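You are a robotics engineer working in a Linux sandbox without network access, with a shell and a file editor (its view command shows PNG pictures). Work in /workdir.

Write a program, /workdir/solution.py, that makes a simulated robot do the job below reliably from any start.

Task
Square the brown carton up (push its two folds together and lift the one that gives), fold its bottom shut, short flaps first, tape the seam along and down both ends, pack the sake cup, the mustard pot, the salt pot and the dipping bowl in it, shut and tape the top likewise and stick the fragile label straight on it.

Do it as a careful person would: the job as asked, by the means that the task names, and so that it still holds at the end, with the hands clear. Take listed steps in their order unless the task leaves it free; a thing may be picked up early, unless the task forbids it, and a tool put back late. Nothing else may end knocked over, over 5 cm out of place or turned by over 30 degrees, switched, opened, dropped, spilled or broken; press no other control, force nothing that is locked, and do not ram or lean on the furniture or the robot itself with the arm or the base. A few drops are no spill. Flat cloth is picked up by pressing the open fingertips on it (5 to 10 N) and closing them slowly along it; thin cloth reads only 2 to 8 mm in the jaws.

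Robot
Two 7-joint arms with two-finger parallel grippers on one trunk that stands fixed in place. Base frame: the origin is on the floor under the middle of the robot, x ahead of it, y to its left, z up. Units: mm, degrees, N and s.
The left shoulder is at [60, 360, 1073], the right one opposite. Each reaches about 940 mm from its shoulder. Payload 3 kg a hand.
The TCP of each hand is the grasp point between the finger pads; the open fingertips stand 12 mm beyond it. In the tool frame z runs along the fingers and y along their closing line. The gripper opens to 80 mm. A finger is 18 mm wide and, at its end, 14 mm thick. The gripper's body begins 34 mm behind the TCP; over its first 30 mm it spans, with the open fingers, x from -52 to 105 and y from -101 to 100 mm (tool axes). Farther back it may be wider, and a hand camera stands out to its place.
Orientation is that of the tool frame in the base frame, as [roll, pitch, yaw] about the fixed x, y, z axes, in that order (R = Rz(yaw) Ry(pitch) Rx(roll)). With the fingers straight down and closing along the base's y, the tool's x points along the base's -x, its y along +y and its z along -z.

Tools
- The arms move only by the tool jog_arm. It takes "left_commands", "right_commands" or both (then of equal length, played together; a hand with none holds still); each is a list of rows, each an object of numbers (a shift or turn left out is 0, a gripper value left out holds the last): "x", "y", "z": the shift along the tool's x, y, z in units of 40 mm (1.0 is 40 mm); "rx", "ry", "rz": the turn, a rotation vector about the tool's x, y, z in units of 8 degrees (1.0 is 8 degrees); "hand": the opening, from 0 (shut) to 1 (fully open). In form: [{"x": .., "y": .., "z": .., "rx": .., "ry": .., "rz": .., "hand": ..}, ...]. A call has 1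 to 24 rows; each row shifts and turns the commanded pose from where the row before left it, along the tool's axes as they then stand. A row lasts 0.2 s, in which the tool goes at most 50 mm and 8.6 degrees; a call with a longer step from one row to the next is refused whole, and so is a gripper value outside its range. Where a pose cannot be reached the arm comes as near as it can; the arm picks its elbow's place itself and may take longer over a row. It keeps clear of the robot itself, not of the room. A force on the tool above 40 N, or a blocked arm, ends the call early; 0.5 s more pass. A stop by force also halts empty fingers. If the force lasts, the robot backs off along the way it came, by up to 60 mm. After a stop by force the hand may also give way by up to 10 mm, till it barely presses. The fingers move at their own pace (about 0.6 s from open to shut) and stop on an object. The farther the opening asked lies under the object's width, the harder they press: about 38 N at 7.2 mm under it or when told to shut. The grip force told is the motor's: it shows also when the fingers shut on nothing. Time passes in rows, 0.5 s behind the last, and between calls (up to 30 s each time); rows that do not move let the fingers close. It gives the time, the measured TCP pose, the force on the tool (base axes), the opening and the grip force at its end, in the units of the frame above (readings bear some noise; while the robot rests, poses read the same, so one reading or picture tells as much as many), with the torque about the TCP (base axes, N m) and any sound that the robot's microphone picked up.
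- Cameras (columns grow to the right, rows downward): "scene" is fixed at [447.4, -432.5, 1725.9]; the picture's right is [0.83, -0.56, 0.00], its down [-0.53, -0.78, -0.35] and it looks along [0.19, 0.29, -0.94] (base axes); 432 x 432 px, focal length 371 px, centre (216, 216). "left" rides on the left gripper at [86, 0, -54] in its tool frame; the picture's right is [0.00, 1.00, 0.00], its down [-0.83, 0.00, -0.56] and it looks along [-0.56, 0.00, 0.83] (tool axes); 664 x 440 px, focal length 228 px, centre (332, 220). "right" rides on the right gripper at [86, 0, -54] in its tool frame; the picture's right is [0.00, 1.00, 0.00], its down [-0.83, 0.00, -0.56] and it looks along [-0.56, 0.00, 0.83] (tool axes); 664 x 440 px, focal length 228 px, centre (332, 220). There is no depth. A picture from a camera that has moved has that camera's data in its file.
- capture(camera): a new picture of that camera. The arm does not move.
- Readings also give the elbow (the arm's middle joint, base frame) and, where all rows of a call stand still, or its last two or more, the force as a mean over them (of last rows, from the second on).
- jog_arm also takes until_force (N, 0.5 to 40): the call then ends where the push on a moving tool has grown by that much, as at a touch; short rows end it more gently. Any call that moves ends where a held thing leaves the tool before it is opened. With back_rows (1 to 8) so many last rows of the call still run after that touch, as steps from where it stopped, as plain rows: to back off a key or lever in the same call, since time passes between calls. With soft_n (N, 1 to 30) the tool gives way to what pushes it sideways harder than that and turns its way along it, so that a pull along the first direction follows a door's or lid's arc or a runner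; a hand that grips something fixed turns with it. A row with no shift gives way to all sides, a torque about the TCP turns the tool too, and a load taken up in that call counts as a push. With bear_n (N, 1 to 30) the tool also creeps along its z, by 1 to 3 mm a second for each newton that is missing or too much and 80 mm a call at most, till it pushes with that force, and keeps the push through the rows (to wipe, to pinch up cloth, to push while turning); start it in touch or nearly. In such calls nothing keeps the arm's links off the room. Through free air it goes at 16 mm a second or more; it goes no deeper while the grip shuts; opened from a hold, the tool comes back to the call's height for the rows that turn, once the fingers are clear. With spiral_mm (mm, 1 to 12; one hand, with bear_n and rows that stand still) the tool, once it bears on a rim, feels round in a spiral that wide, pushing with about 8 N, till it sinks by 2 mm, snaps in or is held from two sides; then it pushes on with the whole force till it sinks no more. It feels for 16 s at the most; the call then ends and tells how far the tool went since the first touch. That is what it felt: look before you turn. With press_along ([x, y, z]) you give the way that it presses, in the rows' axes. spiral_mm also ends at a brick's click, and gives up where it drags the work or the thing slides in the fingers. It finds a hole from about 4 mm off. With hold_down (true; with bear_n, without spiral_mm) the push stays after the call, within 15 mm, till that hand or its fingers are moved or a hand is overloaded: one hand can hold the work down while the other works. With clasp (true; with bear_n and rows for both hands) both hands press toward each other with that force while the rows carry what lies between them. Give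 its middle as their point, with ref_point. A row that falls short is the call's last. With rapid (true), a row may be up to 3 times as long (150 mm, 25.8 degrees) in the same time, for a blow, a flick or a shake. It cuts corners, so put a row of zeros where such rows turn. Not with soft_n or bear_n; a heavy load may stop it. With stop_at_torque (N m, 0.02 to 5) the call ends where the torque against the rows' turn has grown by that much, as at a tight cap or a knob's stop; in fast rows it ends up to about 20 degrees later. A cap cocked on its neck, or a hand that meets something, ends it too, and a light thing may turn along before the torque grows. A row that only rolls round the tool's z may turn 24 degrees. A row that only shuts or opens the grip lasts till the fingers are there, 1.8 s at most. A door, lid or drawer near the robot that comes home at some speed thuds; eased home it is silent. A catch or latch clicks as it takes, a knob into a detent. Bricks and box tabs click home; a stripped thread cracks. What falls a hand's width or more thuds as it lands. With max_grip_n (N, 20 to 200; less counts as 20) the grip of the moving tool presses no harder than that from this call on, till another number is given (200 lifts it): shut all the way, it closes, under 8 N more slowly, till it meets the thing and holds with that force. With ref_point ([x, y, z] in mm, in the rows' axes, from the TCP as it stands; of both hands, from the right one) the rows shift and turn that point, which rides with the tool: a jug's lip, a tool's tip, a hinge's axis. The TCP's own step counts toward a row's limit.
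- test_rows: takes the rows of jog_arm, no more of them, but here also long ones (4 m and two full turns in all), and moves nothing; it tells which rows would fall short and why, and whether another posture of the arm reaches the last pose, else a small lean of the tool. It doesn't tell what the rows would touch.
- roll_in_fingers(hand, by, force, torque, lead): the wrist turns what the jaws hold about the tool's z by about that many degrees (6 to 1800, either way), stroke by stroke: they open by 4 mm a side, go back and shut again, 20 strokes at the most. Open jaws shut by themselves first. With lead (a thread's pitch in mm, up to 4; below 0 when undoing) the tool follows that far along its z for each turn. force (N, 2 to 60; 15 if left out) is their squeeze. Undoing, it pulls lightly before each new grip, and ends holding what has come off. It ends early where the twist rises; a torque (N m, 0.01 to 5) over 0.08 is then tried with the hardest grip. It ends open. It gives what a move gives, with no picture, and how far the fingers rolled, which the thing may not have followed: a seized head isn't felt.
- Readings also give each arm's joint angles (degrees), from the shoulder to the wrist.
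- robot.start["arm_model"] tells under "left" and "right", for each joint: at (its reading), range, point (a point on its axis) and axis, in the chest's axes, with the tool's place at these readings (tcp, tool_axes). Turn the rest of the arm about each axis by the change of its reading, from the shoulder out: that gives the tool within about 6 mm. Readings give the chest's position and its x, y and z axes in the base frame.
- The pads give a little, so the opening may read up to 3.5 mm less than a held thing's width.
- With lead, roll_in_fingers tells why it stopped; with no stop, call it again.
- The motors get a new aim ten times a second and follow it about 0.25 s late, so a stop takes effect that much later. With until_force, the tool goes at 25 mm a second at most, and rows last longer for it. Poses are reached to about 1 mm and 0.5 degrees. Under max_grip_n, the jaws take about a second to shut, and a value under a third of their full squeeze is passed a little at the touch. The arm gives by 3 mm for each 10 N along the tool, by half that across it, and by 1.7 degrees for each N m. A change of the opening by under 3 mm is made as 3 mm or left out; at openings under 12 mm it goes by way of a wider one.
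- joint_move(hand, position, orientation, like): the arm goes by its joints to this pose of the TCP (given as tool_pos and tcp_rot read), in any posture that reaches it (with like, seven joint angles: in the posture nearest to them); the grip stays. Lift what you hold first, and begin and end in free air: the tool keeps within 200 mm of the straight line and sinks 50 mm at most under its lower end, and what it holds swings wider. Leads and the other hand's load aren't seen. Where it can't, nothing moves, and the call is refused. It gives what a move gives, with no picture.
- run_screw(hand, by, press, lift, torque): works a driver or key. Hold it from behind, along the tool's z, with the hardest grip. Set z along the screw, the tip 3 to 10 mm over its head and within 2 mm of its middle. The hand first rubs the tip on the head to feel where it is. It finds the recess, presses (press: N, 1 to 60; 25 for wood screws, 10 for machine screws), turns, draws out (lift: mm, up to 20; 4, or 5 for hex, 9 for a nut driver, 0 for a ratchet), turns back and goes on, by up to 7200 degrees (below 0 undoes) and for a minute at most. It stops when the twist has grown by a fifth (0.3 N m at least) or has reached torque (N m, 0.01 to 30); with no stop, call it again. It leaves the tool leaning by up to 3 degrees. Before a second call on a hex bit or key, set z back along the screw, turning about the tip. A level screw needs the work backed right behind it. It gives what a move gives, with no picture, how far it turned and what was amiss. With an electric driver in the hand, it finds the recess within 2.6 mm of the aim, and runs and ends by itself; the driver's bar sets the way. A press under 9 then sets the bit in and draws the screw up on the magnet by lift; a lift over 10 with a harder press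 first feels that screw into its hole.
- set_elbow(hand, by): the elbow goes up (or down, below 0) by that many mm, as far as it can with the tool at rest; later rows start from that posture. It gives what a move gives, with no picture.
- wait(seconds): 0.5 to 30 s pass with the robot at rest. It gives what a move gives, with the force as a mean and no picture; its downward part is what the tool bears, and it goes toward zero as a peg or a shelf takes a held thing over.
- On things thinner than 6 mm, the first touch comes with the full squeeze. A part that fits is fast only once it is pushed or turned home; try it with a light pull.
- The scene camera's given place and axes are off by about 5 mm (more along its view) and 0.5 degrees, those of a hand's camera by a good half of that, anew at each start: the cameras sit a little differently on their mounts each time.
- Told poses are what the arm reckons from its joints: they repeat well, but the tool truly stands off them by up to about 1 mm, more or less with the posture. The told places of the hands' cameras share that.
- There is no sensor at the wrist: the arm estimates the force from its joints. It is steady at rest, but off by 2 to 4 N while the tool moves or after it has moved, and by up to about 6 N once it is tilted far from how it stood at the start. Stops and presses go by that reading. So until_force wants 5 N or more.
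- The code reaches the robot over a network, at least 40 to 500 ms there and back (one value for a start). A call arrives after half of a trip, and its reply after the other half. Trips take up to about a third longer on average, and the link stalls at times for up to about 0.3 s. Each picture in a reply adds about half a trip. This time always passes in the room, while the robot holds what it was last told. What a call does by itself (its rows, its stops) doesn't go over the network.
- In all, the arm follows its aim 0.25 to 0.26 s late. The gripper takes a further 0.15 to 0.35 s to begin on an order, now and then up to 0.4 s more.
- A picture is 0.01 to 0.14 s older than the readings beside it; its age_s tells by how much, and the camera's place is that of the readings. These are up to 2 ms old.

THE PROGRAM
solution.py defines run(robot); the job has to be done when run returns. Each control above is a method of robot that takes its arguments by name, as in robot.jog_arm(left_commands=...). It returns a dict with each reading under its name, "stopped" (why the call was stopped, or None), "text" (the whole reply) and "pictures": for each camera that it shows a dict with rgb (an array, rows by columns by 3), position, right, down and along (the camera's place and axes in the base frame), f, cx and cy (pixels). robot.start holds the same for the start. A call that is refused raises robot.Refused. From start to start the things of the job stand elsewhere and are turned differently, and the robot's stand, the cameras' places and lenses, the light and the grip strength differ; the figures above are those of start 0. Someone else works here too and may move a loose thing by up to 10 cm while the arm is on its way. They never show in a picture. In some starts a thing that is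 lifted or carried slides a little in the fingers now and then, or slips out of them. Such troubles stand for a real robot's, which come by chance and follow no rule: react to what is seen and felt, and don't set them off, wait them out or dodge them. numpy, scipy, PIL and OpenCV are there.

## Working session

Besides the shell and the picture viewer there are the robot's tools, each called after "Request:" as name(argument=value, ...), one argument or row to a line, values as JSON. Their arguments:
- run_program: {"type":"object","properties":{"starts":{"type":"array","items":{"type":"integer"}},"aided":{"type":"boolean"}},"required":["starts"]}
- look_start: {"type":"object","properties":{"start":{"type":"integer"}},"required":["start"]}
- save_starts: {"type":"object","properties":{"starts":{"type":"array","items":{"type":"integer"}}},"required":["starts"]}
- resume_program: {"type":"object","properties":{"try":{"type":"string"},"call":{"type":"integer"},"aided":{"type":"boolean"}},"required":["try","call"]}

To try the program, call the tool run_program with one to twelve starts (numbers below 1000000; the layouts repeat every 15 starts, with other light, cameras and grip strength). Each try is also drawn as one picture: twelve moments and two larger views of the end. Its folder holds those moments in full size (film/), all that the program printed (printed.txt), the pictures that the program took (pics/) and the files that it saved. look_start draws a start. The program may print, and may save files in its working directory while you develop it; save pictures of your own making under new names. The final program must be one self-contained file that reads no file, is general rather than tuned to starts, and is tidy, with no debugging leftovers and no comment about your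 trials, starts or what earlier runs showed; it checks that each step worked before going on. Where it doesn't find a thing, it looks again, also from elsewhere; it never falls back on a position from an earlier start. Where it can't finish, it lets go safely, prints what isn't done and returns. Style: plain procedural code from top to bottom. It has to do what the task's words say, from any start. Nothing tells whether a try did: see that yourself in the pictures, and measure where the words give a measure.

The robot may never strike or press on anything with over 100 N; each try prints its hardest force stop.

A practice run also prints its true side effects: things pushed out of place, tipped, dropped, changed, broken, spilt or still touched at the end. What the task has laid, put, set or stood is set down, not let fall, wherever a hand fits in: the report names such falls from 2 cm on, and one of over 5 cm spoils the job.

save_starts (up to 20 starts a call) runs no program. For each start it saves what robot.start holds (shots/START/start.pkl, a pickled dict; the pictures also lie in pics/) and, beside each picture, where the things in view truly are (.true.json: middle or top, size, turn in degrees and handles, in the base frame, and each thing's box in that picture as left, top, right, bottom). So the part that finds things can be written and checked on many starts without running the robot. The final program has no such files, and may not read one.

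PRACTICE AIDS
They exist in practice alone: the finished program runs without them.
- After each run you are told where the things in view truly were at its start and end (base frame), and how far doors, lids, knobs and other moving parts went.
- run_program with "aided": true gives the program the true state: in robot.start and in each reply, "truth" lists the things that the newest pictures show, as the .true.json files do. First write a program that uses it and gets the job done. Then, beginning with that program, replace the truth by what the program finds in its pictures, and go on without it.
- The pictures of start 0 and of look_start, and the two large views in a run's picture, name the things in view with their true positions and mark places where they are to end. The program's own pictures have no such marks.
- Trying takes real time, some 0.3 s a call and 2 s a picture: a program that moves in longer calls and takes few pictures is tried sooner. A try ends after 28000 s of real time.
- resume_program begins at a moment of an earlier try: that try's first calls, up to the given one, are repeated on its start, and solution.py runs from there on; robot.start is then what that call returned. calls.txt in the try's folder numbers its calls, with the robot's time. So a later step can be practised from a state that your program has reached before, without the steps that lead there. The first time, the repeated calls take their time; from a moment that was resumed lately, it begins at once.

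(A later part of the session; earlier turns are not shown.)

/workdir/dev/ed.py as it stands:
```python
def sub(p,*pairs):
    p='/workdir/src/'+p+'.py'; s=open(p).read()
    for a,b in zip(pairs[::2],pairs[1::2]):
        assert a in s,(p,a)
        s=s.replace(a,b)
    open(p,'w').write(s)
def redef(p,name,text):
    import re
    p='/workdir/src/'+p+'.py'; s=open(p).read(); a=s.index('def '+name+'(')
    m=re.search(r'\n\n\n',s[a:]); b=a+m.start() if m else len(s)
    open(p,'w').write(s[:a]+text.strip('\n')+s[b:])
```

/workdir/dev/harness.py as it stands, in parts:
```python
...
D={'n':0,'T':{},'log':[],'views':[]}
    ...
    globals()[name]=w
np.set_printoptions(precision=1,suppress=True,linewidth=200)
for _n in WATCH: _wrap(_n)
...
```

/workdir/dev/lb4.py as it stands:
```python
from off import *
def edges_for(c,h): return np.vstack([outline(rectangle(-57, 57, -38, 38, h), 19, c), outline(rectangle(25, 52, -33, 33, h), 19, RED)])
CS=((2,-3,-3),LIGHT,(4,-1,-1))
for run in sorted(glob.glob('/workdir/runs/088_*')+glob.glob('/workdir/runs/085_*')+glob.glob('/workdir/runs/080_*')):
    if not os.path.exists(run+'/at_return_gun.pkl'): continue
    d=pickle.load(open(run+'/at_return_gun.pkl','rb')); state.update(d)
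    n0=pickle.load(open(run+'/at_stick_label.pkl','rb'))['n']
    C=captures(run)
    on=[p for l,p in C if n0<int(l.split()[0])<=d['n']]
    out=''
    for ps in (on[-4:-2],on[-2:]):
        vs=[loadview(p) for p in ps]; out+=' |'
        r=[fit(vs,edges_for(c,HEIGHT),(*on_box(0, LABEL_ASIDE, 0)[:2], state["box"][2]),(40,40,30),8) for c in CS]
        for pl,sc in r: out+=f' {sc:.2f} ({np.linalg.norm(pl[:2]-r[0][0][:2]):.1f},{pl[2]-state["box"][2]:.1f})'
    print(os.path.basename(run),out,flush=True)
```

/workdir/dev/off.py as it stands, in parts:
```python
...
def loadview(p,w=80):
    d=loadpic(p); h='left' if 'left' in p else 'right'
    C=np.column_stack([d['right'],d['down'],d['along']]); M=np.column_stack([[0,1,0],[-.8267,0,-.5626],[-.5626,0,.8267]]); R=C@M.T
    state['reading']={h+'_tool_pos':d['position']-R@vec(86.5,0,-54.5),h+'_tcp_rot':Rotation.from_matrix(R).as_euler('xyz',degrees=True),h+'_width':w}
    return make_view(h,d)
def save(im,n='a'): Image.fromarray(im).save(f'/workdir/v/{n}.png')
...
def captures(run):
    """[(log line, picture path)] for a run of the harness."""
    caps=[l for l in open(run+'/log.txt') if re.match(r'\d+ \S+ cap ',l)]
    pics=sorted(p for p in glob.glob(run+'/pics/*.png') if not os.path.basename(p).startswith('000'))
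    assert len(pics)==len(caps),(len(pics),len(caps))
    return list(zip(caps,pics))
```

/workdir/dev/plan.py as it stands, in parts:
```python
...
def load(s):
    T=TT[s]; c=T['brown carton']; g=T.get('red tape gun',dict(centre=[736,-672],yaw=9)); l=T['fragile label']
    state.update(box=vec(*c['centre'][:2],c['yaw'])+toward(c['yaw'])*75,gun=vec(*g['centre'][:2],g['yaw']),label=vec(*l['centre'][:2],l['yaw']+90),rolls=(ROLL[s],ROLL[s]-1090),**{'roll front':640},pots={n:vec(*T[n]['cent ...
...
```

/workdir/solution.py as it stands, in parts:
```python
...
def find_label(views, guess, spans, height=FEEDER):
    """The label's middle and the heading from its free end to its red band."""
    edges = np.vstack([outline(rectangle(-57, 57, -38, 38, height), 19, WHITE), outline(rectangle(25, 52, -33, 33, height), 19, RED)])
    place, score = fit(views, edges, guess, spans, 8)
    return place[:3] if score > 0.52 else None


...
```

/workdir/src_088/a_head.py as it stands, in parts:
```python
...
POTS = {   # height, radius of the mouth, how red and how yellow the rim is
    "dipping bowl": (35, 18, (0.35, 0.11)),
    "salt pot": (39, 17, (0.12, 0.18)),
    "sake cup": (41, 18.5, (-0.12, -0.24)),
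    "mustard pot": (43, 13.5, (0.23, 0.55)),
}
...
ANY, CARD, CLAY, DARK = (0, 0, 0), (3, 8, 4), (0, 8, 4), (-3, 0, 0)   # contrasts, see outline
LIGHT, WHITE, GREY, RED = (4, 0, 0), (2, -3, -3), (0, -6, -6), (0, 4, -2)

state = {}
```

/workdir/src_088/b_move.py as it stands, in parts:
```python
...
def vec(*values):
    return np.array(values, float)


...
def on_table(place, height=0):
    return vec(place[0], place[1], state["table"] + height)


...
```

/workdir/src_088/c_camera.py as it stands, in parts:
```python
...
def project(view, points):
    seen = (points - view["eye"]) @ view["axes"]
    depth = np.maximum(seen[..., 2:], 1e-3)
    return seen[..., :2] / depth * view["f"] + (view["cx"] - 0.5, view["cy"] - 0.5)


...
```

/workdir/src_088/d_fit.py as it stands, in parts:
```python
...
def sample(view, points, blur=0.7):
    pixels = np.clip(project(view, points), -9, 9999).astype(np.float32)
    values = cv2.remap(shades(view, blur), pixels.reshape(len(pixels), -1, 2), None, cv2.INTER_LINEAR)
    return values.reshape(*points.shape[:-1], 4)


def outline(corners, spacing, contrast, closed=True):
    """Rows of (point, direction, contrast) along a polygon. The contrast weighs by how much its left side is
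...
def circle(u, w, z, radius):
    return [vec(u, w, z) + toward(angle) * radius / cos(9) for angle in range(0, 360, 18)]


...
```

```bash
cd /workdir/dev; sed -i "s#+glob.glob('/workdir/runs/080_\*')##" lb4.py; python lb4.py
```

```text
085_start45  | 0.75 (0.0,-0.3) 0.75 (0.2,-0.3) 0.78 (0.2,0.0) | 0.75 (0.0,-0.6) 0.76 (0.2,-0.8) 0.79 (0.2,-0.6)
085_start46  | 0.74 (0.0,0.0) 0.75 (0.0,0.0) 0.78 (0.0,0.0) | 0.71 (0.0,-0.6) 0.70 (0.2,-0.6) 0.74 (0.4,-0.3)
085_start48  | 0.73 (0.0,-0.3) 0.74 (0.5,-0.3) 0.76 (0.4,-0.3) | 0.71 (0.0,-0.8) 0.71 (0.5,-0.6) 0.74 (0.4,-0.6)
085_start49  | 0.71 (0.0,0.3) 0.73 (0.0,0.3) 0.75 (0.0,0.3) | 0.70 (0.0,0.0) 0.72 (0.2,0.0) 0.75 (0.0,0.0)
085_start53  | 0.79 (0.0,0.0) 0.81 (0.4,0.0) 0.83 (0.4,0.0) | 0.79 (0.0,0.0) 0.81 (0.5,0.0) 0.83 (0.5,0.0)
085_start55  | 0.78 (0.0,0.3) 0.79 (0.4,0.3) 0.81 (0.5,0.6) | 0.78 (0.0,0.0) 0.78 (0.0,0.0) 0.80 (0.0,0.0)
085_start56  | 0.72 (0.0,0.3) 0.74 (0.2,0.6) 0.76 (0.2,0.6) | 0.73 (0.0,0.6) 0.75 (0.4,0.6) 0.78 (0.4,0.6)
085_start58  | 0.71 (0.0,-0.3) 0.73 (0.4,-0.3) 0.75 (0.4,-0.3) | 0.71 (0.0,-0.3) 0.73 (0.4,-0.3) 0.76 (0.0,-0.3)
085_start59  | 0.79 (0.0,0.0) 0.81 (0.4,0.3) 0.83 (0.4,0.3) | 0.79 (0.0,0.0) 0.81 (0.2,0.0) 0.83 (0.0,0.0)
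088_start62  | 0.70 (0.0,-0.6) 0.72 (0.4,-0.6) 0.75 (0.4,-0.6) | 0.67 (0.0,-0.3) 0.68 (0.2,-0.6) 0.71 (0.2,-0.3)
088_start64  | 0.66 (0.0,0.0) 0.69 (0.2,-0.3) 0.72 (0.2,-0.3) | 0.65 (0.0,0.3) 0.67 (0.0,0.3) 0.70 (0.4,0.3)
088_start65  | 0.66 (0.0,0.0) 0.65 (0.0,0.0) 0.69 (0.0,0.0) | 0.65 (0.0,0.0) 0.64 (0.6,0.0) 0.67 (0.0,0.0)
088_start66  | 0.73 (0.0,0.6) 0.74 (0.4,0.6) 0.76 (0.0,0.6) | 0.71 (0.0,0.6) 0.71 (0.6,0.6) 0.74 (0.4,0.8)
088_start67  | 0.75 (0.0,-0.3) 0.77 (0.0,-0.6) 0.79 (0.2,-0.3) | 0.75 (0.0,-0.6) 0.77 (0.0,-0.6) 0.79 (0.0,-0.6)
088_start69  | 0.73 (0.0,-0.3) 0.70 (0.0,-0.3) 0.74 (0.0,-0.3) | 0.77 (0.0,-0.6) 0.74 (0.4,-0.3) 0.78 (0.0,-0.6)
088_start71  | 0.73 (0.0,0.3) 0.75 (0.2,0.6) 0.78 (0.0,0.3) | 0.74 (0.0,0.6) 0.76 (0.2,0.6) 0.78 (0.2,0.6)
088_start72  | 0.71 (0.0,0.3) 0.72 (0.2,0.3) 0.75 (0.2,0.3) | 0.71 (0.0,-0.3) 0.72 (0.2,-0.3) 0.75 (0.2,-0.3)
088_start73  | 0.70 (0.0,0.0) 0.72 (0.2,0.3) 0.74 (0.0,0.0) | 0.72 (0.0,-0.3) 0.74 (0.2,-0.3) 0.77 (0.2,-0.3)
088_start74  | 0.78 (0.0,0.8) 0.76 (0.4,0.6) 0.79 (0.2,0.8) | 0.77 (0.0,0.6) 0.75 (0.0,0.6) 0.78 (0.0,0.6)
088_start82  | 0.70 (0.0,0.3) 0.73 (0.2,0.3) 0.76 (0.2,0.3) | 0.70 (0.0,-0.3) 0.72 (0.0,-0.3) 0.75 (0.0,-0.3)
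```

```bash
cd /workdir/dev; python - <<'EOF'
from ed import *
sub('a_head',"LIGHT, WHITE, GREY, RED = (4, 0, 0), (2, -3, -3), (0, -6, -6), (0, 4, -2)","LIGHT, GREY, RED = (4, 0, 0), (0, -6, -6), (0, 4, -2)")
sub('e_find',"height), 19, WHITE)","height), 19, LIGHT)","return place[:3] if score > 0.52 else None","return place[:3] if score > 0.48 else None")
s=open('harness.py').read()
s=s.replace("np.set_printoptions(precision=1","""_fit=fit
def fit(*a,**k):
    r=_fit(*a,**k); D.setdefault('fits',[]).append((D['n'],sys._getframe(1).f_code.co_name,sys._getframe(1).f_lineno,sys._getframe(2).f_code.co_name,float(r[1]))); return r
np.set_printoptions(precision=1""")
open('harness.py','w').write(s)
EOF
sed -n 30,50p ../src/a_head.py; cat watch; ./build from=088_start60:stick_label; wc -l ../solution.py
```

```text
    "sake cup": (41, 18.5, (-0.12, -0.24)),
    "mustard pot": (43, 13.5, (0.23, 0.55)),
}
HIGHEST_GRIP = {"dipping bowl": 40, "salt pot": 36, "sake cup": 42, "mustard pot": 48}
SLEEVE = (0.24, 0.3)                 # how red and how yellow a pot's card sleeve is
POT_RADIUS, POT_GRIP = 27.5, 30      # with the TCP that high, the fingertips hold a pot's card sleeve
FEEDER, LABEL_ASIDE = 75, 36        # the label's height on its feeder, and its place beside the seam
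ROLL_RADIUS, ROLL_HEIGHT, ROLLS_APART = 59, 75, 1090   # the paper rolls at both ends of the bench
GUN_GRIP, GUN_TILT = -37, -17   # the head-heavy tape gun can't sag from here: its handle lies against the hand
ANY, CARD, CLAY, DARK = (0, 0, 0), (3, 8, 4), (0, 8, 4), (-3, 0, 0)   # contrasts, see outline
LIGHT, GREY, RED = (4, 0, 0), (0, -6, -6), (0, 4, -2)

state = {}


find_box find_flat find_gun find_pot find_label feel_table pick_pot taped begin_strip feel_wall
 hook_pot
find_fallen_pot right_pot right_gun
find_roll_front
find_upright_gun away_from_edge
resume 088_start60 call 380
built 1796
1796 ../solution.py
```

Request:
resume_program(
  try="088_start60",
  call=380,
  aided=true,
)

```text
start 60: the program ran to its end; ended at 1202 s after 36 calls; force stops 0; side effects: none; picture: runs/089_start60/film.png
truly, at the start (base frame, mm): brown carton middle [759.0, -274.0, 742.0], turned -83.0 degrees; sake cup middle [710.0, 59.0, 760.0], turned 129.0 degrees; brown carton inside top [715.0, -280.0, 818.0], turned -83.0 degrees; mustard pot middle [655.0, 155.0, 761.0], turned -132.0 degrees; salt pot middle [787.0, -99.0, 759.0], turned -110.0 degrees; dipping bowl middle [639.0, -90.0, 757.0], turned -165.0 degrees; fragile label middle [831.0, 96.0, 815.0], turned -88.0 degrees; label feeder middle [857.0, 97.0, 777.0], turned -88.0 degrees; brown carton left bottom flap middle [671.0, -255.0, 748.0], turned to 0.0 degrees (shut 90.0, open 0.0); brown carton front bottom flap middle [671.0, -285.0, 742.0], turned to 0.0 degrees (shut 90.0, open 0.0); brown carton back bottom flap middle [689.0, -434.0, 751.0], turned to 0.0 degrees (shut 90.0, open 0.0); brown carton right bottom flap middle [697.0, -463.0, 744.0], turned to -0.0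 degrees (shut 90.0, open 0.0); brown carton left wall middle [755.0, -244.0, 748.0], turned to 2.0 degrees (shut 90.0, open 0.0)
truly, at the end (base frame, mm): brown carton middle [650.0, -246.0, 792.0], turned 159.0 degrees; fragile label middle [683.0, -138.0, 845.0], turned -111.0 degrees; red tape gun middle [889.0, -603.0, 769.0], turned -2.0 degrees; brown carton right top flap middle [611.0, -148.0, 839.0], turned to 89.9 degrees (shut 90.0, open 0.0); brown carton back top flap middle [685.0, -136.0, 843.0], turned to 90.2 degrees (shut 90.0, open 0.0); brown carton right wall middle [575.0, -136.0, 792.0], turned to 87.5 degrees (shut 90.0, open 0.0); brown carton front top flap middle [664.0, -211.0, 843.0], turned to 90.2 degrees (shut 90.0, open 0.0); brown carton back wall middle [699.0, -101.0, 792.0], turned to 92.5 degrees (shut 90.0, open 0.0); brown carton left top flap middle [738.0, -199.0, 839.0], turned to 89.9 degrees (shut 90.0, open 0.0); brown carton left wall middle [775.0, -211.0, 792.0], turned to 87.5 degrees (shut 90.0, open 0.0); scrap crock middle [1170.0, -600.0, 824.0], turned -90.0 degrees; label feeder middle [857.0, 97.0, 777.0], turned -88.0 degrees
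truly, parts that move: brown carton left bottom flap turns from 90 (shut) to 0 (open) degrees: 0 at the start, 0 to 145.2 on the way, 89.7 at the end; brown carton front bottom flap turns from 90 (shut) to 0 (open) degrees: 0 at the start, -0.1 to 90.3 on the way, 90 at the end; brown carton back bottom flap turns from 90 (shut) to 0 (open) degrees: 0 at the start, -0.5 to 90.3 on the way, 90 at the end; brown carton right bottom flap turns from 90 (shut) to 0 (open) degrees: -0 at the start, -0 to 148.2 on the way, 89.7 at the end; brown carton left wall turns from 90 (shut) to 0 (open) degrees: 2 at the start, 2 to 134.3 on the way, 87.5 at the end; brown carton back wall turns from 90 (shut) to 0 (open) degrees: 178 at the start, 45.7 to 178 on the way, 92.5 at the end; brown carton back top flap turns from 90 (shut) to 0 (open) degrees: 0 at the start, -87.7 to 90.3 on the way, 90.2 at the end; brown carton left top flap turns from 90 (shut) to 0 (open) degrees: 0 at the start, -59.7 to 125.8 on the way, 89.9 at the end
OK to return_gun 416
```

```bash
cd /workdir/dev; for r in 088_start62 088_start65 088_start74; do echo $r; grep "^==" ../runs/$r/log.txt | tr '\n' ' '; echo; grep -i "slid\|slip\|left the\|thud" ../runs/$r/log.txt | cut -c1-170; done; cp -r ../src ../src_089; ./build; wc -l ../solution.py
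```

```text
088_start62
== survey 0 == make_room 13 == square_up 28 == stand_up 50 == close_bottom 63 == tape_bottom 91 == open_top 149 == pack_pots 188 == close_top 286 == tape_top 319 == stick_label 374 == return_gun 409 
382 peel_label:13 L[1,1,2]w0  SLID fragile label [-0.1 35.5 22.4] stop C[653,-250,792]/160/90 bt=90 ft=90 lt=90 labe[828,234,856]/-108t48
386 lay_label:9 L[1,1,3]w0  SLID fragile label [  0.  -29.4  -4.9] stop C[653,-250,792]/159/90 bt=90 ft=90 lt=90 lw=88 labe[692,-143,861]/-110t11 cup[661,-217,764]
088_start65
== survey 0 == make_room 13 == square_up 27 == stand_up 49 == close_bottom 62 == tape_bottom 89 == open_top 178 == pack_pots 217 == close_top 334 == tape_top 366 == stick_label 427 == return_gun 462 
98 lay_strip:5 R[-3,2,0]w0 heard: thud stopped in row 3 (right hand): the held thing left the tool; the commanded pose is now the measured one C[643,-252,866]/-21/90 bb=8
142 end_strip:3 R[-2,2,-3]w22  SLID red tape gun [-1.1 -2.2  0.6] stop C[643,-252,866]/-20/90 lw=88 gun[479,-109,1043]/-20t90
435 peel_label:13 L[-2,-1,1]w0  SLID fragile label [-0.5 31.5 11. ] stop C[653,-252,792]/160/90 bt=90 ft=90 lt=90 labe[846,233,854]/-107t45
436 peel_label:14 L[-2,-1,1]w0  SLID fragile label [-0.3  5.8 -0.6] stop C[653,-252,792]/160/90 bt=90 ft=90 lt=90 labe[822,241,940]/-107t51
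439 lay_label:9 L[1,-1,0]w0  SLID fragile label [ -0.5 -30.2  -6.1] stop C[651,-252,792]/160/90 bt=90 ft=90 lt=90 lw=88 bowl[734,-238,765] labe[698,-149,859]/-111t4 must[
088_start74
== survey 0 == make_room 13 == square_up 110 == stand_up 131 == close_bottom 144 == tape_bottom 171 == open_top 238 == pack_pots 278 == close_top 379 == tape_top 411 == stick_label 470 == return_gun 504 
478 peel_label:13 L[4,0,-1]w0  SLID fragile label [ -1.  -30.   10.4] stop C[648,-252,792]/159/90 bt=90 lt=90 lw=88 rt=90 labe[839,109,854]/-108t45
479 peel_label:14 L[2,1,-1]w0  SLID fragile label [ 0.1 -5.  -0.7] stop C[648,-252,792]/159/90 bt=90 ft=90 lt=90 lw=88 rt=90 labe[817,117,941]/-108t51
482 lay_label:9 L[3,-1,0]w0  SLID fragile label [ 0.6 28.3 -5.5] stop C[648,-252,792]/159/90 bt=90 ft=90 lt=90 lw=88 rt=90 labe[692,-146,862]/-110t15 salt[679,-168,763]
built 1796
1796 ../solution.py
```

```bash
cd /workdir/dev; sed -n '/^== make_room/,/^== square_up/p' ../runs/088_start74/log.txt | sed 's/ C\[.*\]\/[-0-9]*\/[0-9]*//' | cut -c1-130 | grep -v "^[0-9]* \(look_from\|travel\)" | head -110; cat ../src/g_pots.py
```

```text
== make_room 13
14 stand_aside:3 L[1,1,0]w80  lw=2
15 hover:3 R[1,0,1]w80  lw=2
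16 pick_pot:4 cap right lw=2
   find_pot ['sake cup'] -> [676.2 -17.2   0. ]
17 grip_pot:3 R[0,0,2]w70  lw=2
18 grip_pot:4 R[0,0,2]w51  lw=2
   away_from_edge ['sake cup', 'right'] -> [20.  0.  0.]
19 grip_pot:8 R[1,-1,0]w51  lw=2 cup[696,-17,820]
   pick_pot ['sake cup'] -> True
20 put_pot:1 R[1,0,1]w51  lw=2 cup[640,24,821]
21 put_pot:2 R[0,-1,2]w51  lw=2 cup[640,24,767]
22 put_pot:3 R[0,-1,3]w51  lw=2 cup[640,24,760]
23 leave_pot:1 R[1,-1,2]w70  lw=2
24 leave_pot:2 R[0,0,0]w70  lw=2
25 hover:3 R[0,-2,3]w80  lw=2 leaf[1057,-265,873]/-90
26 hover:3 R[0,-1,1]w80  lw=2
27 pick_pot:4 cap right lw=2
   find_pot ['mustard pot'] -> None
28 stand_aside:3 R[2,-1,2]w80  lw=2
29 stand_aside:3 R[0,-1,2]w80 
   find_pot ['dipping bowl'] -> [722.2  68.8   0. ]
   find_pot ['salt pot'] -> [753.  161.8   0. ]
   find_pot ['sake cup'] -> [639.   23.2   0. ]
   find_pot ['mustard pot'] -> [788.5 -10.2   0. ]
   pick_pot ['mustard pot'] -> False
37 stand_aside:3 L[1,-1,0]w80 
38 stand_aside:3 L[0,0,0]w80 
39 hover:3 R[2,-1,3]w80  lw=2
40 hover:3 R[0,-1,1]w80  lw=2
41 pick_pot:4 cap right lw=2
   find_pot ['mustard pot'] -> None
42 stand_aside:3 R[2,0,2]w80  lw=2
43 stand_aside:3 R[1,0,2]w80 
   find_pot ['dipping bowl'] -> [722.2  69.2   0. ]
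   find_pot ['salt pot'] -> [753.  162.2   0. ]
   find_pot ['sake cup'] -> [639.   23.2   0. ]
   find_pot ['mustard pot'] -> [788.8 -10.    0. ]
   pick_pot ['mustard pot'] -> False
51 stand_aside:3 L[0,0,1]w80 
52 stand_aside:3 L[-1,0,0]w80 
53 unwind:6 L[0,0,0]w80 R[0,1,1]w80 
54 hover:3 R[-1,-1,1]w80  lw=2
55 hover:3 R[0,0,1]w80  lw=2
56 pick_pot:4 cap right lw=2
   find_pot ['mustard pot'] -> None
57 stand_aside:3 R[1,0,1]w80  lw=2
58 stand_aside:3 R[1,0,1]w80 
   find_pot ['dipping bowl'] -> [722.2  68.8   0. ]
   find_pot ['salt pot'] -> [753.2 161.8   0. ]
   find_pot ['sake cup'] -> [639.   23.2   0. ]
   find_pot ['mustard pot'] -> [788.5 -10.2   0. ]
   pick_pot ['mustard pot'] -> False
66 stand_aside:3 L[3,-1,1]w80 
67 stand_aside:3 L[0,-1,1]w80 
68 hover:3 R[0,-1,2]w80  lw=2
69 hover:3 R[0,0,3]w80  lw=2
70 pick_pot:4 cap right lw=2
   find_pot ['mustard pot'] -> None
71 stand_aside:3 R[2,0,1]w80  lw=2
72 stand_aside:3 R[1,-1,1]w80 
   find_pot ['dipping bowl'] -> [722.2  69.    0. ]
   find_pot ['salt pot'] -> [753.5 162.    0. ]
   find_pot ['sake cup'] -> [639.   23.2   0. ]
   find_pot ['mustard pot'] -> [788.2 -10.2   0. ]
   pick_pot ['mustard pot'] -> False
80 stand_aside:3 L[1,1,0]w80 
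81 stand_aside:3 L[0,0,0]w80 
82 unwind:6 L[0,1,0]w80 R[1,0,0]w80 
83 hover:3 R[0,-1,1]w80  lw=2
84 hover:3 R[0,0,2]w80  lw=2
85 pick_pot:4 cap right lw=2
   find_pot ['mustard pot'] -> [789.  -10.5   0. ]
86 grip_pot:3 R[1,-2,1]w70  lw=2
87 grip_pot:4 R[1,-2,1]w53  lw=2 must[789,-10,761]
   away_from_edge ['mustard pot', 'right'] -> [ 0. -0.  0.]
88 grip_pot:8 R[1,0,-1]w53  lw=2 must[784,-10,822]
   pick_pot ['mustard pot'] -> True
89 put_pot:1 R[2,-2,0]w53  lw=2 must[690,84,882]t18
90 put_pot:1 R[0,-1,2]w53  lw=2 must[643,129,823]
91 put_pot:2 R[1,-1,1]w53  lw=2 must[639,131,767]
92 put_pot:3 R[1,0,4]w53  lw=2 must[639,131,761]
93 leave_pot:1 R[2,0,2]w70  lw=2
94 leave_pot:2 R[1,1,-1]w70  lw=2
   find_flat [] -> [ 770.3 -310.1  -83.5    0. ]
97 drag:8 R[0,-1,2]w40  lw=2
98 drag:9 R[1,-1,2]w40 stopped in row 14 (right hand): the force on the tool changed by as much as was asked; the commanded pose n
99 drag:10 R[5,-2,8]w40  lw=2
   OFF right [ 2.  -1.4  3.5]
100 drag:11 R[0,-2,-1]w40  lw=2
   find_flat [] -> [ 712.8 -274.8  -84.5    0. ]
   find_flat [] -> [ 713.5 -274.1  -84.5    0. ]
105 drag:8 R[0,1,3]w40  lw=2
106 drag:9 R[1,-2,2]w40 stopped in row 13 (right hand): the force on the tool changed by as much as was asked; the commanded pose 
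107 drag:10 R[4,-2,8]w40  lw=2
   OFF right [ 2.4 -0.8  3.3]
108 drag:11 R[1,-1,1]w40  lw=2
   find_flat [] -> [ 700.8 -267.1  -85.     0. ]
== square_up 110
# ---------------------------------------------------------------- room for the hand

def wrist(hand, pose):
    """Where the forearm ends, and the way from the tool's axis to there."""
    heel, along = pose[0] - pose[1][:, 2] * 207, pose[1][:, 2]
    back = unit(np.cross(np.cross(along, shoulder(hand) - heel), along))
    return heel + back * 88, back


def reach_to_spare(hand, pose):
    """The least of the mm left till the arm is stretched and the degrees left till the wrist is wound up or bent back."""
    arm = wrist(hand, pose)[0] - shoulder(hand)
    wound = swing_and_heading(hand, pose[1])[1] - heading_of(arm) - (135 if hand == "left" else 225)
    slack, bend = ARM - np.linalg.norm(arm), np.degrees(np.arccos(unit(arm) @ pose[1][:, 2]))
    return min(slack, 155 - abs(wound), 2 * (bend - slack / 9))


def drawn_in(hand, pose):
    """The pose, moved toward the robot if the arm doesn't reach it."""
    while np.linalg.norm(arm := wrist(hand, pose)[0] - shoulder(hand)) > ARM - 2:
        pose = shifted(pose, -3 * toward(heading_of(arm)))
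    return pose


def hand_balls(hand, pose):
    """Balls (x, y, z, radius) that fill the fingers, the gripper, its camera, the wrist and the forearm."""
    gap = pose[2] / 2
    balls = [(0, side * (gap + y), z, r) for side in (-1, 1) for y, z, r in ((7, 4, 10), (12, -18, 13))]
    balls += [(0, y, -54, 21) for y in range(-84, 85, 21)] + [(0, y, -80, 30) for y in (-75, 75)]
    balls += [(43 * cos(a), 43 * sin(a), -55, 11) for a in range(0, 360, 45)]
    balls += [(x, y, -59, 19) for x in (72, 98) for y in (-10, 10)] + [(0, 0, z, 52) for z in (-105, -155, -205)]
    balls = vec(*balls)
    balls[:, :3] = pose[0] + balls[:, :3] @ pose[1].T
    centre, back = wrist(hand, pose)
    bracket = np.cross(pose[1][:, 2], back) * (-75 if hand == "left" else 75)
    forearm = unit(shoulder(hand) - centre)
    return np.vstack([balls, *[(*centre + shift, 55) for shift in (0, bracket, bracket + forearm * 80, forearm * 180)]])


def solid(place, half_u=0, half_w=0, top=0, rounded=0, bulge=0):
    """An obstacle: an upright rectangle, widened sideways by rounded, and across and upward by bulge."""
    return place, half_u, half_w, top, rounded, bulge


def gap_to(balls, solids):
    """For each ball, the room between it and the nearest solid."""
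    gaps = np.full(len(balls), np.inf)
    for place, half_u, half_w, top, rounded, bulge in solids:
        u, w, z = ((balls[:, :3] - on_table(place)) @ np.column_stack([toward(place[2]), toward(place[2] + 90), Z])).T
        u, w, z = np.maximum([abs(u) - half_u, abs(w) - half_w, z - top], 1e-9)
        beyond = np.maximum(1 - bulge / np.hypot(w, z), 0)
        aside = np.maximum(np.hypot(u, w * beyond) - rounded, 0)
        gaps = np.minimum(gaps, np.hypot(aside, z * beyond) - balls[:, 3])
    return gaps


def fixtures():
    """The table, the feeder, its label and the paper rolls."""
    feeder = (*local(state["label"], 26, 0, 0)[:2], state["label"][2])
    return [solid(feeder, 999, 999, -8), solid(feeder, 60, 60, 75), solid(state["label"], 58, 39, 76),
            *[solid((state["roll front"] + 400, y, 0), 400, 0, ROLL_HEIGHT, bulge=ROLL_RADIUS) for y in state["rolls"]]]


def other_pots(name):
    return [solid(place, top=POTS[other][0], rounded=POT_RADIUS) for other, place in state["pots"].items() if other != name]


def open_box(place):
    return [solid(place, HALF_LENGTH + 38, HALF_WIDTH + 4, 170), solid(place, HALF_LENGTH + 4, HALF_WIDTH + 54, 162)]


def obstacles(name):
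    return fixtures() + other_pots(name) + state["standing"]


def pack_spot():
    """Where the carton is packed: as far from the pots as the tape gun and the left arm's reach allow."""
    return vec(676, np.clip(state["gun"][1] + 215, -260, -175), ACROSS)


# ---------------------------------------------------------------- handling pots

def pot_pose(place, heading, tilt, short, height, opening=70):
    """A hold of the pot at place, with the TCP at that height and that much short of the pot's axis."""
    return on_table(place, height) - toward(heading) * short * np.sign(tilt), tilted(heading, tilt), opening


def lifted(pose, height, opening=None):
    """The pose that much higher, and a little to the side that the wrist is on."""
    way = 2 * Z - pose[1][:, 2]
    return shifted(pose, way / way[2] * min(height, 70) + Z * max(height - 70, 0), opening)


def best_hold(place, solids, hands=HANDS, tilts=(0, 15, 30, 45, 52), shorts=(0,), height=POT_GRIP, step=15, facing=None):
    """The roomiest way to hold a pot at a place, as (room, hand, heading, tilt, short, height)."""
    holds = []
    for hand, part, tilt, short in itertools.product(hands, range(15, 360, step), tilts, shorts):
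        heading = LOWEST_HEADING[hand] // 15 * 15 + part
        if facing is not None and cos(heading - facing) < 0.9:
            continue
        pose = pot_pose(place, heading, tilt, short, height)
        room = reach_to_spare(hand, pose)
        room = min(room, gap_to(hand_balls(hand, pose), solids).min()) if room > 0 else -99
        ease = min(room, 22) + min(room, 5) - 0.06 * abs(tilt) - 0.01 * abs(heading - 180) - 0.8 * short
        holds.append((ease, room, hand, heading, tilt, short, height))
    return max(holds)[1:]


def travel(hand, pose, height):
    """Go up, across at that height over the table, and down to the pose. A wrist that winds up on the way is unwound."""
    def go():
        up, over = (shifted(end, Z * max(state["table"] + height - end[0][2], 0)) for end in (aim(hand), pose))
        count = (rows_needed(hand, up, over, FREE_PACE, 7.5) + 2) // 3
        move_one(hand, [drawn_in(hand, between(hand, up, over, k / count) if k else up) for k in range(count + 1)] + [pose])

    try:
        go()
    except OutOfReach:
        if aim(hand)[0][2] < state["table"] + 140:
            raise
        unwind(hand)
        go()


def look_from(hand, point, R):
    travel(hand, drawn_in(hand, eye_at(point, R)), 260)
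    return look(hand)


def drag(point, shift, solids=()):
    """Press the right fingertips on a thing's top at point, and slide it over the table."""
    def room(pose):
        return min(min(reach_to_spare("right", end), *gap_to(hand_balls("right", end)[4:], [*fixtures(), *solids]), 15)
                   for end in (pose, shifted(pose, shift)))

    press = max((tips_at(point, tilted(heading, tilt), 40, edge=9 if tilt < 0 else -9)
                 for tilt in (0, 15, 30, 45, 55, -30, -42) for heading in (*range(180, 391, 15), *range(165, 74, -15))), key=room)
    travel("right", shifted(press, Z * 12), 220)
    if move(right=shifted(press, -Z * 10), mm=1, until_force=8):
        move(right=[shifted(aim("right"), way - Z * 3.5) for way in (0, shift)], mm=6)
    move(right=shifted(aim("right"), Z * 40), mm=10)


def stand_aside(hand):
    pose = on_table((480, 430 if hand == "left" else -450), 330), tilted(180), 80
    if np.linalg.norm(aim(hand)[0] - pose[0]) > 5:
        travel(hand, pose, 260)
        unwind(hand)


def search_pots():
    """Look for the loose pots again, note where they are, and right one that has rolled over."""
    for attempt in range(9):
        stand_aside("right")
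        views = [look_from("left", on_table((x, y), 380 - 5 * attempt), tilted(heading, 25))
                 for x, y, heading in ((600, 60, 150), (640, state["rolls"][0] - 130, 180), (780, 60, 0))]
        found = {name: find_pot(views, name, (750, 100), (230, 420)) for name in state["pots"]}
        state["pots"].update({name: place for name, place in found.items() if place is not None})
        missing = next((name for name, place in found.items() if place is None), None)
        if missing is None:
            return
        fallen = find_fallen_pot(views, missing, obstacles(missing)[1:])
        if fallen is not None:
            try:
                right_pot(missing, *fallen)
            except Slip as slip:
                leave_pot(slip.args[0])
    raise RuntimeError(f"the {missing} doesn't stand anywhere in sight")


def leave_pot(hand):
    let_go(hand, 70)
    move_one(hand, lifted(aim(hand), 60), mm=12)


def hover(name, hold):
    _, hand, *grip = hold
    stand_aside(HANDS[hand == "left"])
    travel(hand, lifted(pot_pose(state["pots"][name], *grip), 60, 80), 240)


def away_from_edge(name, hand):
    """The shift that takes a gripped pot clear of the table's front edge, over which it might roll if it slipped."""
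    def free(shift):
        pose, ball = shifted(aim(hand), shift, 54), (*on_table(place + shift, 30), POT_RADIUS)
        return min(reach_to_spare(hand, pose), *gap_to(np.vstack([hand_balls(hand, pose), ball]), solids)) > 3

    place, solids = state["pots"][name], obstacles(name)[1:]
    shifts = [toward(way) * far for way in range(-60, 61, 15) for far in range(0, 141, 20)]
    shifts.sort(key=lambda shift: np.linalg.norm(shift) / 3 - min(place[0] + shift[0], 700))
    return next(shift for shift in shifts if not shift.any() or all(free(shift * k / 4 + Z * 14) for k in range(1, 5)))


def grip_pot(name, hold, lift=True):
    _, hand, *grip = hold
    pose = pot_pose(state["pots"][name], *grip)
    move_one(hand, [lifted(pose, 40), pose], mm=8, until_force=12)
    if np.linalg.norm(aim(hand)[0] - pose[0]) < 4 and 30 < shut(hand, 25) < 58:
        state["taken at"][hand] = aim(hand)
        if lift:
            inward = shifted(lifted(aim(hand), 14), away_from_edge(name, hand))
            move_one(hand, [lifted(aim(hand), 14), inward, lifted(inward, 46)], mm=12)
        return True
    leave_pot(hand)
    return False


def put_pot(hand, pose):
    travel(hand, lifted(pose, 60), 240 if state["standing"] else 150)
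    move_one(hand, lifted(pose, 7), mm=8)
    move_one(hand, lifted(pose, -0.3), mm=1, until_force=7)
    leave_pot(hand)


def pick_pot(name, hold, lift=True):
    """Take a pot and lift it a little. False if it isn't where it was noted; then its new place is noted."""
    hover(name, hold)
    noted = state["pots"][name]
    place = find_pot([look(hold[1])], name, noted, (120, 120))
    if place is not None:
        state["pots"][name] = place
        if np.linalg.norm(place - noted) > 7:
            return False
        if grip_pot(name, hold, lift):
            return True
    search_pots()
    return False


def free_spot(name, hold, near):
    """A free spot near that place where this hold can set the pot down, and the pose for that."""
    _, hand, _, tilt, short, height = hold
    front = min(640, *(place[0] for place in state["pots"].values()))
    spots = vec(*[(x, y, state["table"] + 30, POT_RADIUS) for x in np.arange(front, 860, 12) for y in np.arange(-60, state["rolls"][0], 12)])
    room = np.minimum(gap_to(spots, fixtures()[1:] + other_pots(name)), gap_to(spots - (0, 0, 30, 0), state["keep out"]) + 20)
    wish = np.minimum(room, 50) - 0.12 * np.linalg.norm(spots[:, :2] - near, axis=1) + np.minimum(spots[:, 0] - 630, 0)
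    spots = [spots[k] for k in np.argsort(-wish) if room[k] > 20 and np.linalg.norm(spots[k, :2] - state["pots"][name][:2]) > 25]
    for spot in spots[:150]:
        room, _, *grip = best_hold(spot, obstacles(name), (hand,), (tilt,), (short,), height)
        if room > 6 and best_hold(spot, fixtures() + other_pots(name) + open_box(pack_spot()), tilts=(0, 30, 45))[0] > 6:
            return vec(*spot[:2], 0), pot_pose(spot, *grip, None)
    return None, None


def holds_for(names):
    """Ways to take one of these pots, the surest first: where it is tight, higher up and with the fingers' edges."""
    wide, tight = dict(shorts=(0, 8)), dict(tilts=(-30, -22, -14, -6, 2), step=5)
    for least, short, high in ((3, None, False), (2, 0, False), (-1, 0, True), (-2, 3, True), (-4, 6, True)):
        for name in names:
            way = wide if short is None else dict(tight, shorts=(short,), height=HIGHEST_GRIP[name] if high else POT_GRIP + 2)
            holds = sorted((best_hold(state["pots"][name], obstacles(name), (hand,), **way) for hand in HANDS), reverse=True)
            yield from ((name, hold) for hold in holds if hold[0] > least)


def ways_out(name):
    """Short slides of a pot over free table as (room for a hand at the end, shift), the roomiest first."""
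    place, solids, ways = state["pots"][name], obstacles(name), []
    for shift in (toward(way) * far for far in (45, 70, 100) for way in range(0, 360, 15)):
        balls = vec(*[(*on_table(place + shift * part, 20), POT_RADIUS - 2) for part in (0.25, 0.5, 0.75, 1)])
        if (place + shift)[0] > 620 and gap_to(balls, solids[1:] + (state["standing"] or state["keep out"][:1])).min() > 0:
            ways.append((best_hold(place + shift, solids, tilts=(0, 30, 45))[0], shift))
    return sorted(ways, key=lambda way: -way[0])


def slide_pot(name, hold):
    """Slide a pot to where it can be held better. False if there is no way to such a place."""
    room, hand, *grip = hold
    for room_there, shift in ways_out(name):
        poses = [pot_pose(state["pots"][name] + shift * part, *grip, 70 if part == 1 else 50) for part in (0.33, 0.66, 1)]
        on_the_way = min(min(reach_to_spare(hand, pose), *gap_to(hand_balls(hand, pose), obstacles(name))) for pose in poses)
        if room_there > 5 and on_the_way > min(room, 2) - 1:
            if pick_pot(name, hold, lift=False):
                move_one(hand, [shifted(aim(hand), Z + way) for way in (0, shift)], mm=4, until_force=15)
                state["pots"][name] = state["pots"][name] + shift
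                leave_pot(hand)
            return True
    return False


def shift_pot(names, near):
    """Carry the first of these pots that a hand has room for to a free spot. Held by its shoulder, a pot may
    slip out, so it is rather slid."""
    for name, hold in holds_for(names):
        if hold[5] > POTS[name][0] and slide_pot(name, hold):
            return True
        spot, pose = free_spot(name, hold, near)
        if spot is None:
            continue
        if pick_pot(name, hold):
            put_pot(hold[1], pose)
            state["pots"][name] = spot
            state["shifted"].append(name)
        return True
    return False


def right_pot(name, place, axis):
    """Take a fallen pot with the hand leaning one way, and set it down leaning the other way, as upright as may be.
    Where there is no room for that, any hold brings it into the open."""
    def best_turn(hold):
        held = tilted(*hold[2:4]).T @ axis
        return max(((tilted(hold[2], tilt) @ held)[2] - abs(tilt - hold[3]) / 2000, tilt) for tilt in range(-30, 53, 2))

    state["pots"][name] = place
    holds = [best_hold(place, obstacles(name), tilts=(tilt,), facing=heading_of(axis) + side)
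             for tilt in (-30, 52, -15, 35, 0, 20) for side in range(0, 360, 45)]
    roomy = sorted((hold for hold in holds if hold[0] > 1), key=best_turn, reverse=True)
    for hold in itertools.chain(roomy, (hold for _, hold in holds_for([name]))):
        pose = free_spot(name, (*hold[:3], best_turn(hold)[1], 0, POT_GRIP + hold[4]), (740, place[1]))[1]
        if pose is not None:
            hover(name, hold)
            if grip_pot(name, hold):
                put_pot(hold[1], pose)
            return
    raise RuntimeError(f"no hand can get at the {name}, which has rolled over")


def hook_pot(name):
    """Put one fingertip into a pot that no hold has room for, and slide it to where there is more."""
    def room(hook):
        hand, poses = hook[0], [shifted(hook[1], shift * part) for part in (0, 0.5, 1)]
        return min(min(12, reach_to_spare(hand, pose), *gap_to(hand_balls(hand, pose), solids)) for pose in poses)

    place, solids = state["pots"][name], obstacles(name)
    mouth = on_table(place, POTS[name][0] - 6)
    hooks = [(hand, tips_at(mouth + toward(heading + side) * 47, tilted(heading, tilt), 80))
             for tilt, hand, heading, side in itertools.product((0, -8, 15, -16, 32, -28), HANDS, range(0, 360, 10), (90, -90))]
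    for _, shift in ways_out(name)[:3]:
        hand, pose = hook = max(hooks, key=room)
        if room(hook) > -4:
            stand_aside(HANDS[hand == "left"])
            travel(hand, lifted(pose, 60), 240)
            move_one(hand, lifted(pose, 14), mm=8)
            move_one(hand, pose, mm=2, until_force=6)
            move_one(hand, shifted(aim(hand), shift), mm=4, until_force=15)
            move_one(hand, lifted(aim(hand), 60), mm=8)
            search_pots()
            return True
    return False


def free_pots(names):
    """Shift one of these pots toward the packing place. Failing that, slide one out of its corner, or shift
    another pot away, the least handled and nearest first."""
    def rank(other):
        distance = min(np.linalg.norm(state["pots"][other] - state["pots"][name]) for name in names)
        return other in names, state["shifted"].count(other), distance

    fresh = [name for name in names if state["shifted"][-2:] != [name, name]]
    cornered = (name for name in names if best_hold(state["pots"][name], fixtures() + state["standing"], shorts=(0, 8))[0] < 3)
    require(shift_pot(fresh, (640, pack_spot()[1] + 290))
            or any(hook_pot(name) for name in cornered)
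            or any(shift_pot([other], (600, state["rolls"][0])) for other in sorted(state["pots"], key=rank)),
            f"no hand can get at the {names[0]}")


def clear_pots(keep_out):
    """Move those pots that stand where the carton needs room, or that it would shut off."""
    def in_the_way(name):
        place = state["pots"][name]
        return (gap_to(vec((*on_table(place), POT_RADIUS)), keep_out)[0] < 0
                or best_hold(place, fixtures() + open_box(pack_spot()))[0] < 4)

    state["keep out"], state["standing"] = keep_out, []
    for _ in range(20):
        names = [name for name in POTS if in_the_way(name)]
        if not names:
            return
        try:
            free_pots(names)
        except Slip as slip:
            leave_pot(slip.args[0])
            search_pots()
    raise RuntimeError("the pots could not be moved out of the carton's way")
```

```bash
cd /workdir/dev; cat > fp6.py <<'EOF'
from off import *
run='/workdir/runs/088_start74'
state.update(pickle.load(open(run+'/at_make_room.pkl','rb')))
C=[(l,p) for l,p in captures(run) if 'pick_pot' in l and 20<int(l.split()[0])<90]
name='mustard pot'; height,mouth,col=POTS[name]
edges, rim = outline(circle(0, 0, height, mouth), 99, DARK), vec(*circle(0, 0, height, mouth + 2.5))
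for l,p in C:
    v=loadview(p); pl,sc=fit([v],edges,(788.5,-10.2,0),(6,6),2)
    sh=sample(v,rim+on_table(pl)); print(l[:20],p[-14:],pl,sc,np.median(sh[sh[:,3]>.99][:,1:3],0),(sh[:,3]>.99).sum(),project(v,on_table(pl,height)))
v=loadview(C[0][1]); im=v['rgb'].copy(); im[v['clear']==0]//=2
save(cv2.resize(im,None,fx=1.5,fy=1.5))
print(POTS)
EOF
python fp6.py
```

```text
27 pick_pot:4 cap ri /036_right.png [789.  -11.2   0.    0. ] 0.8409215153902567 [0.38 0.74] 20 [337.11 251.68]
41 pick_pot:4 cap ri /055_right.png [789.25 -10.45   0.     0.  ] 0.9027689081143837 [0.38 0.75] 20 [335.3  248.72]
56 pick_pot:4 cap ri /075_right.png [789.25 -10.7    0.     0.  ] 0.8893530605399634 [0.38 0.71] 20 [335.57 249.18]
70 pick_pot:4 cap ri /093_right.png [789.  -10.2   0.    0. ] 0.860384930983465 [0.38 0.68] 20 [334.13 248.67]
85 pick_pot:4 cap ri /111_right.png [789.  -10.7   0.    0. ] 0.844467603130545 [0.37 0.66] 20 [337.83 246.92]
{'dipping bowl': (35, 18, (0.35, 0.11)), 'salt pot': (39, 17, (0.12, 0.18)), 'sake cup': (41, 18.5, (-0.12, -0.24)), 'mustard pot': (43, 13.5, (0.23, 0.55))}
```

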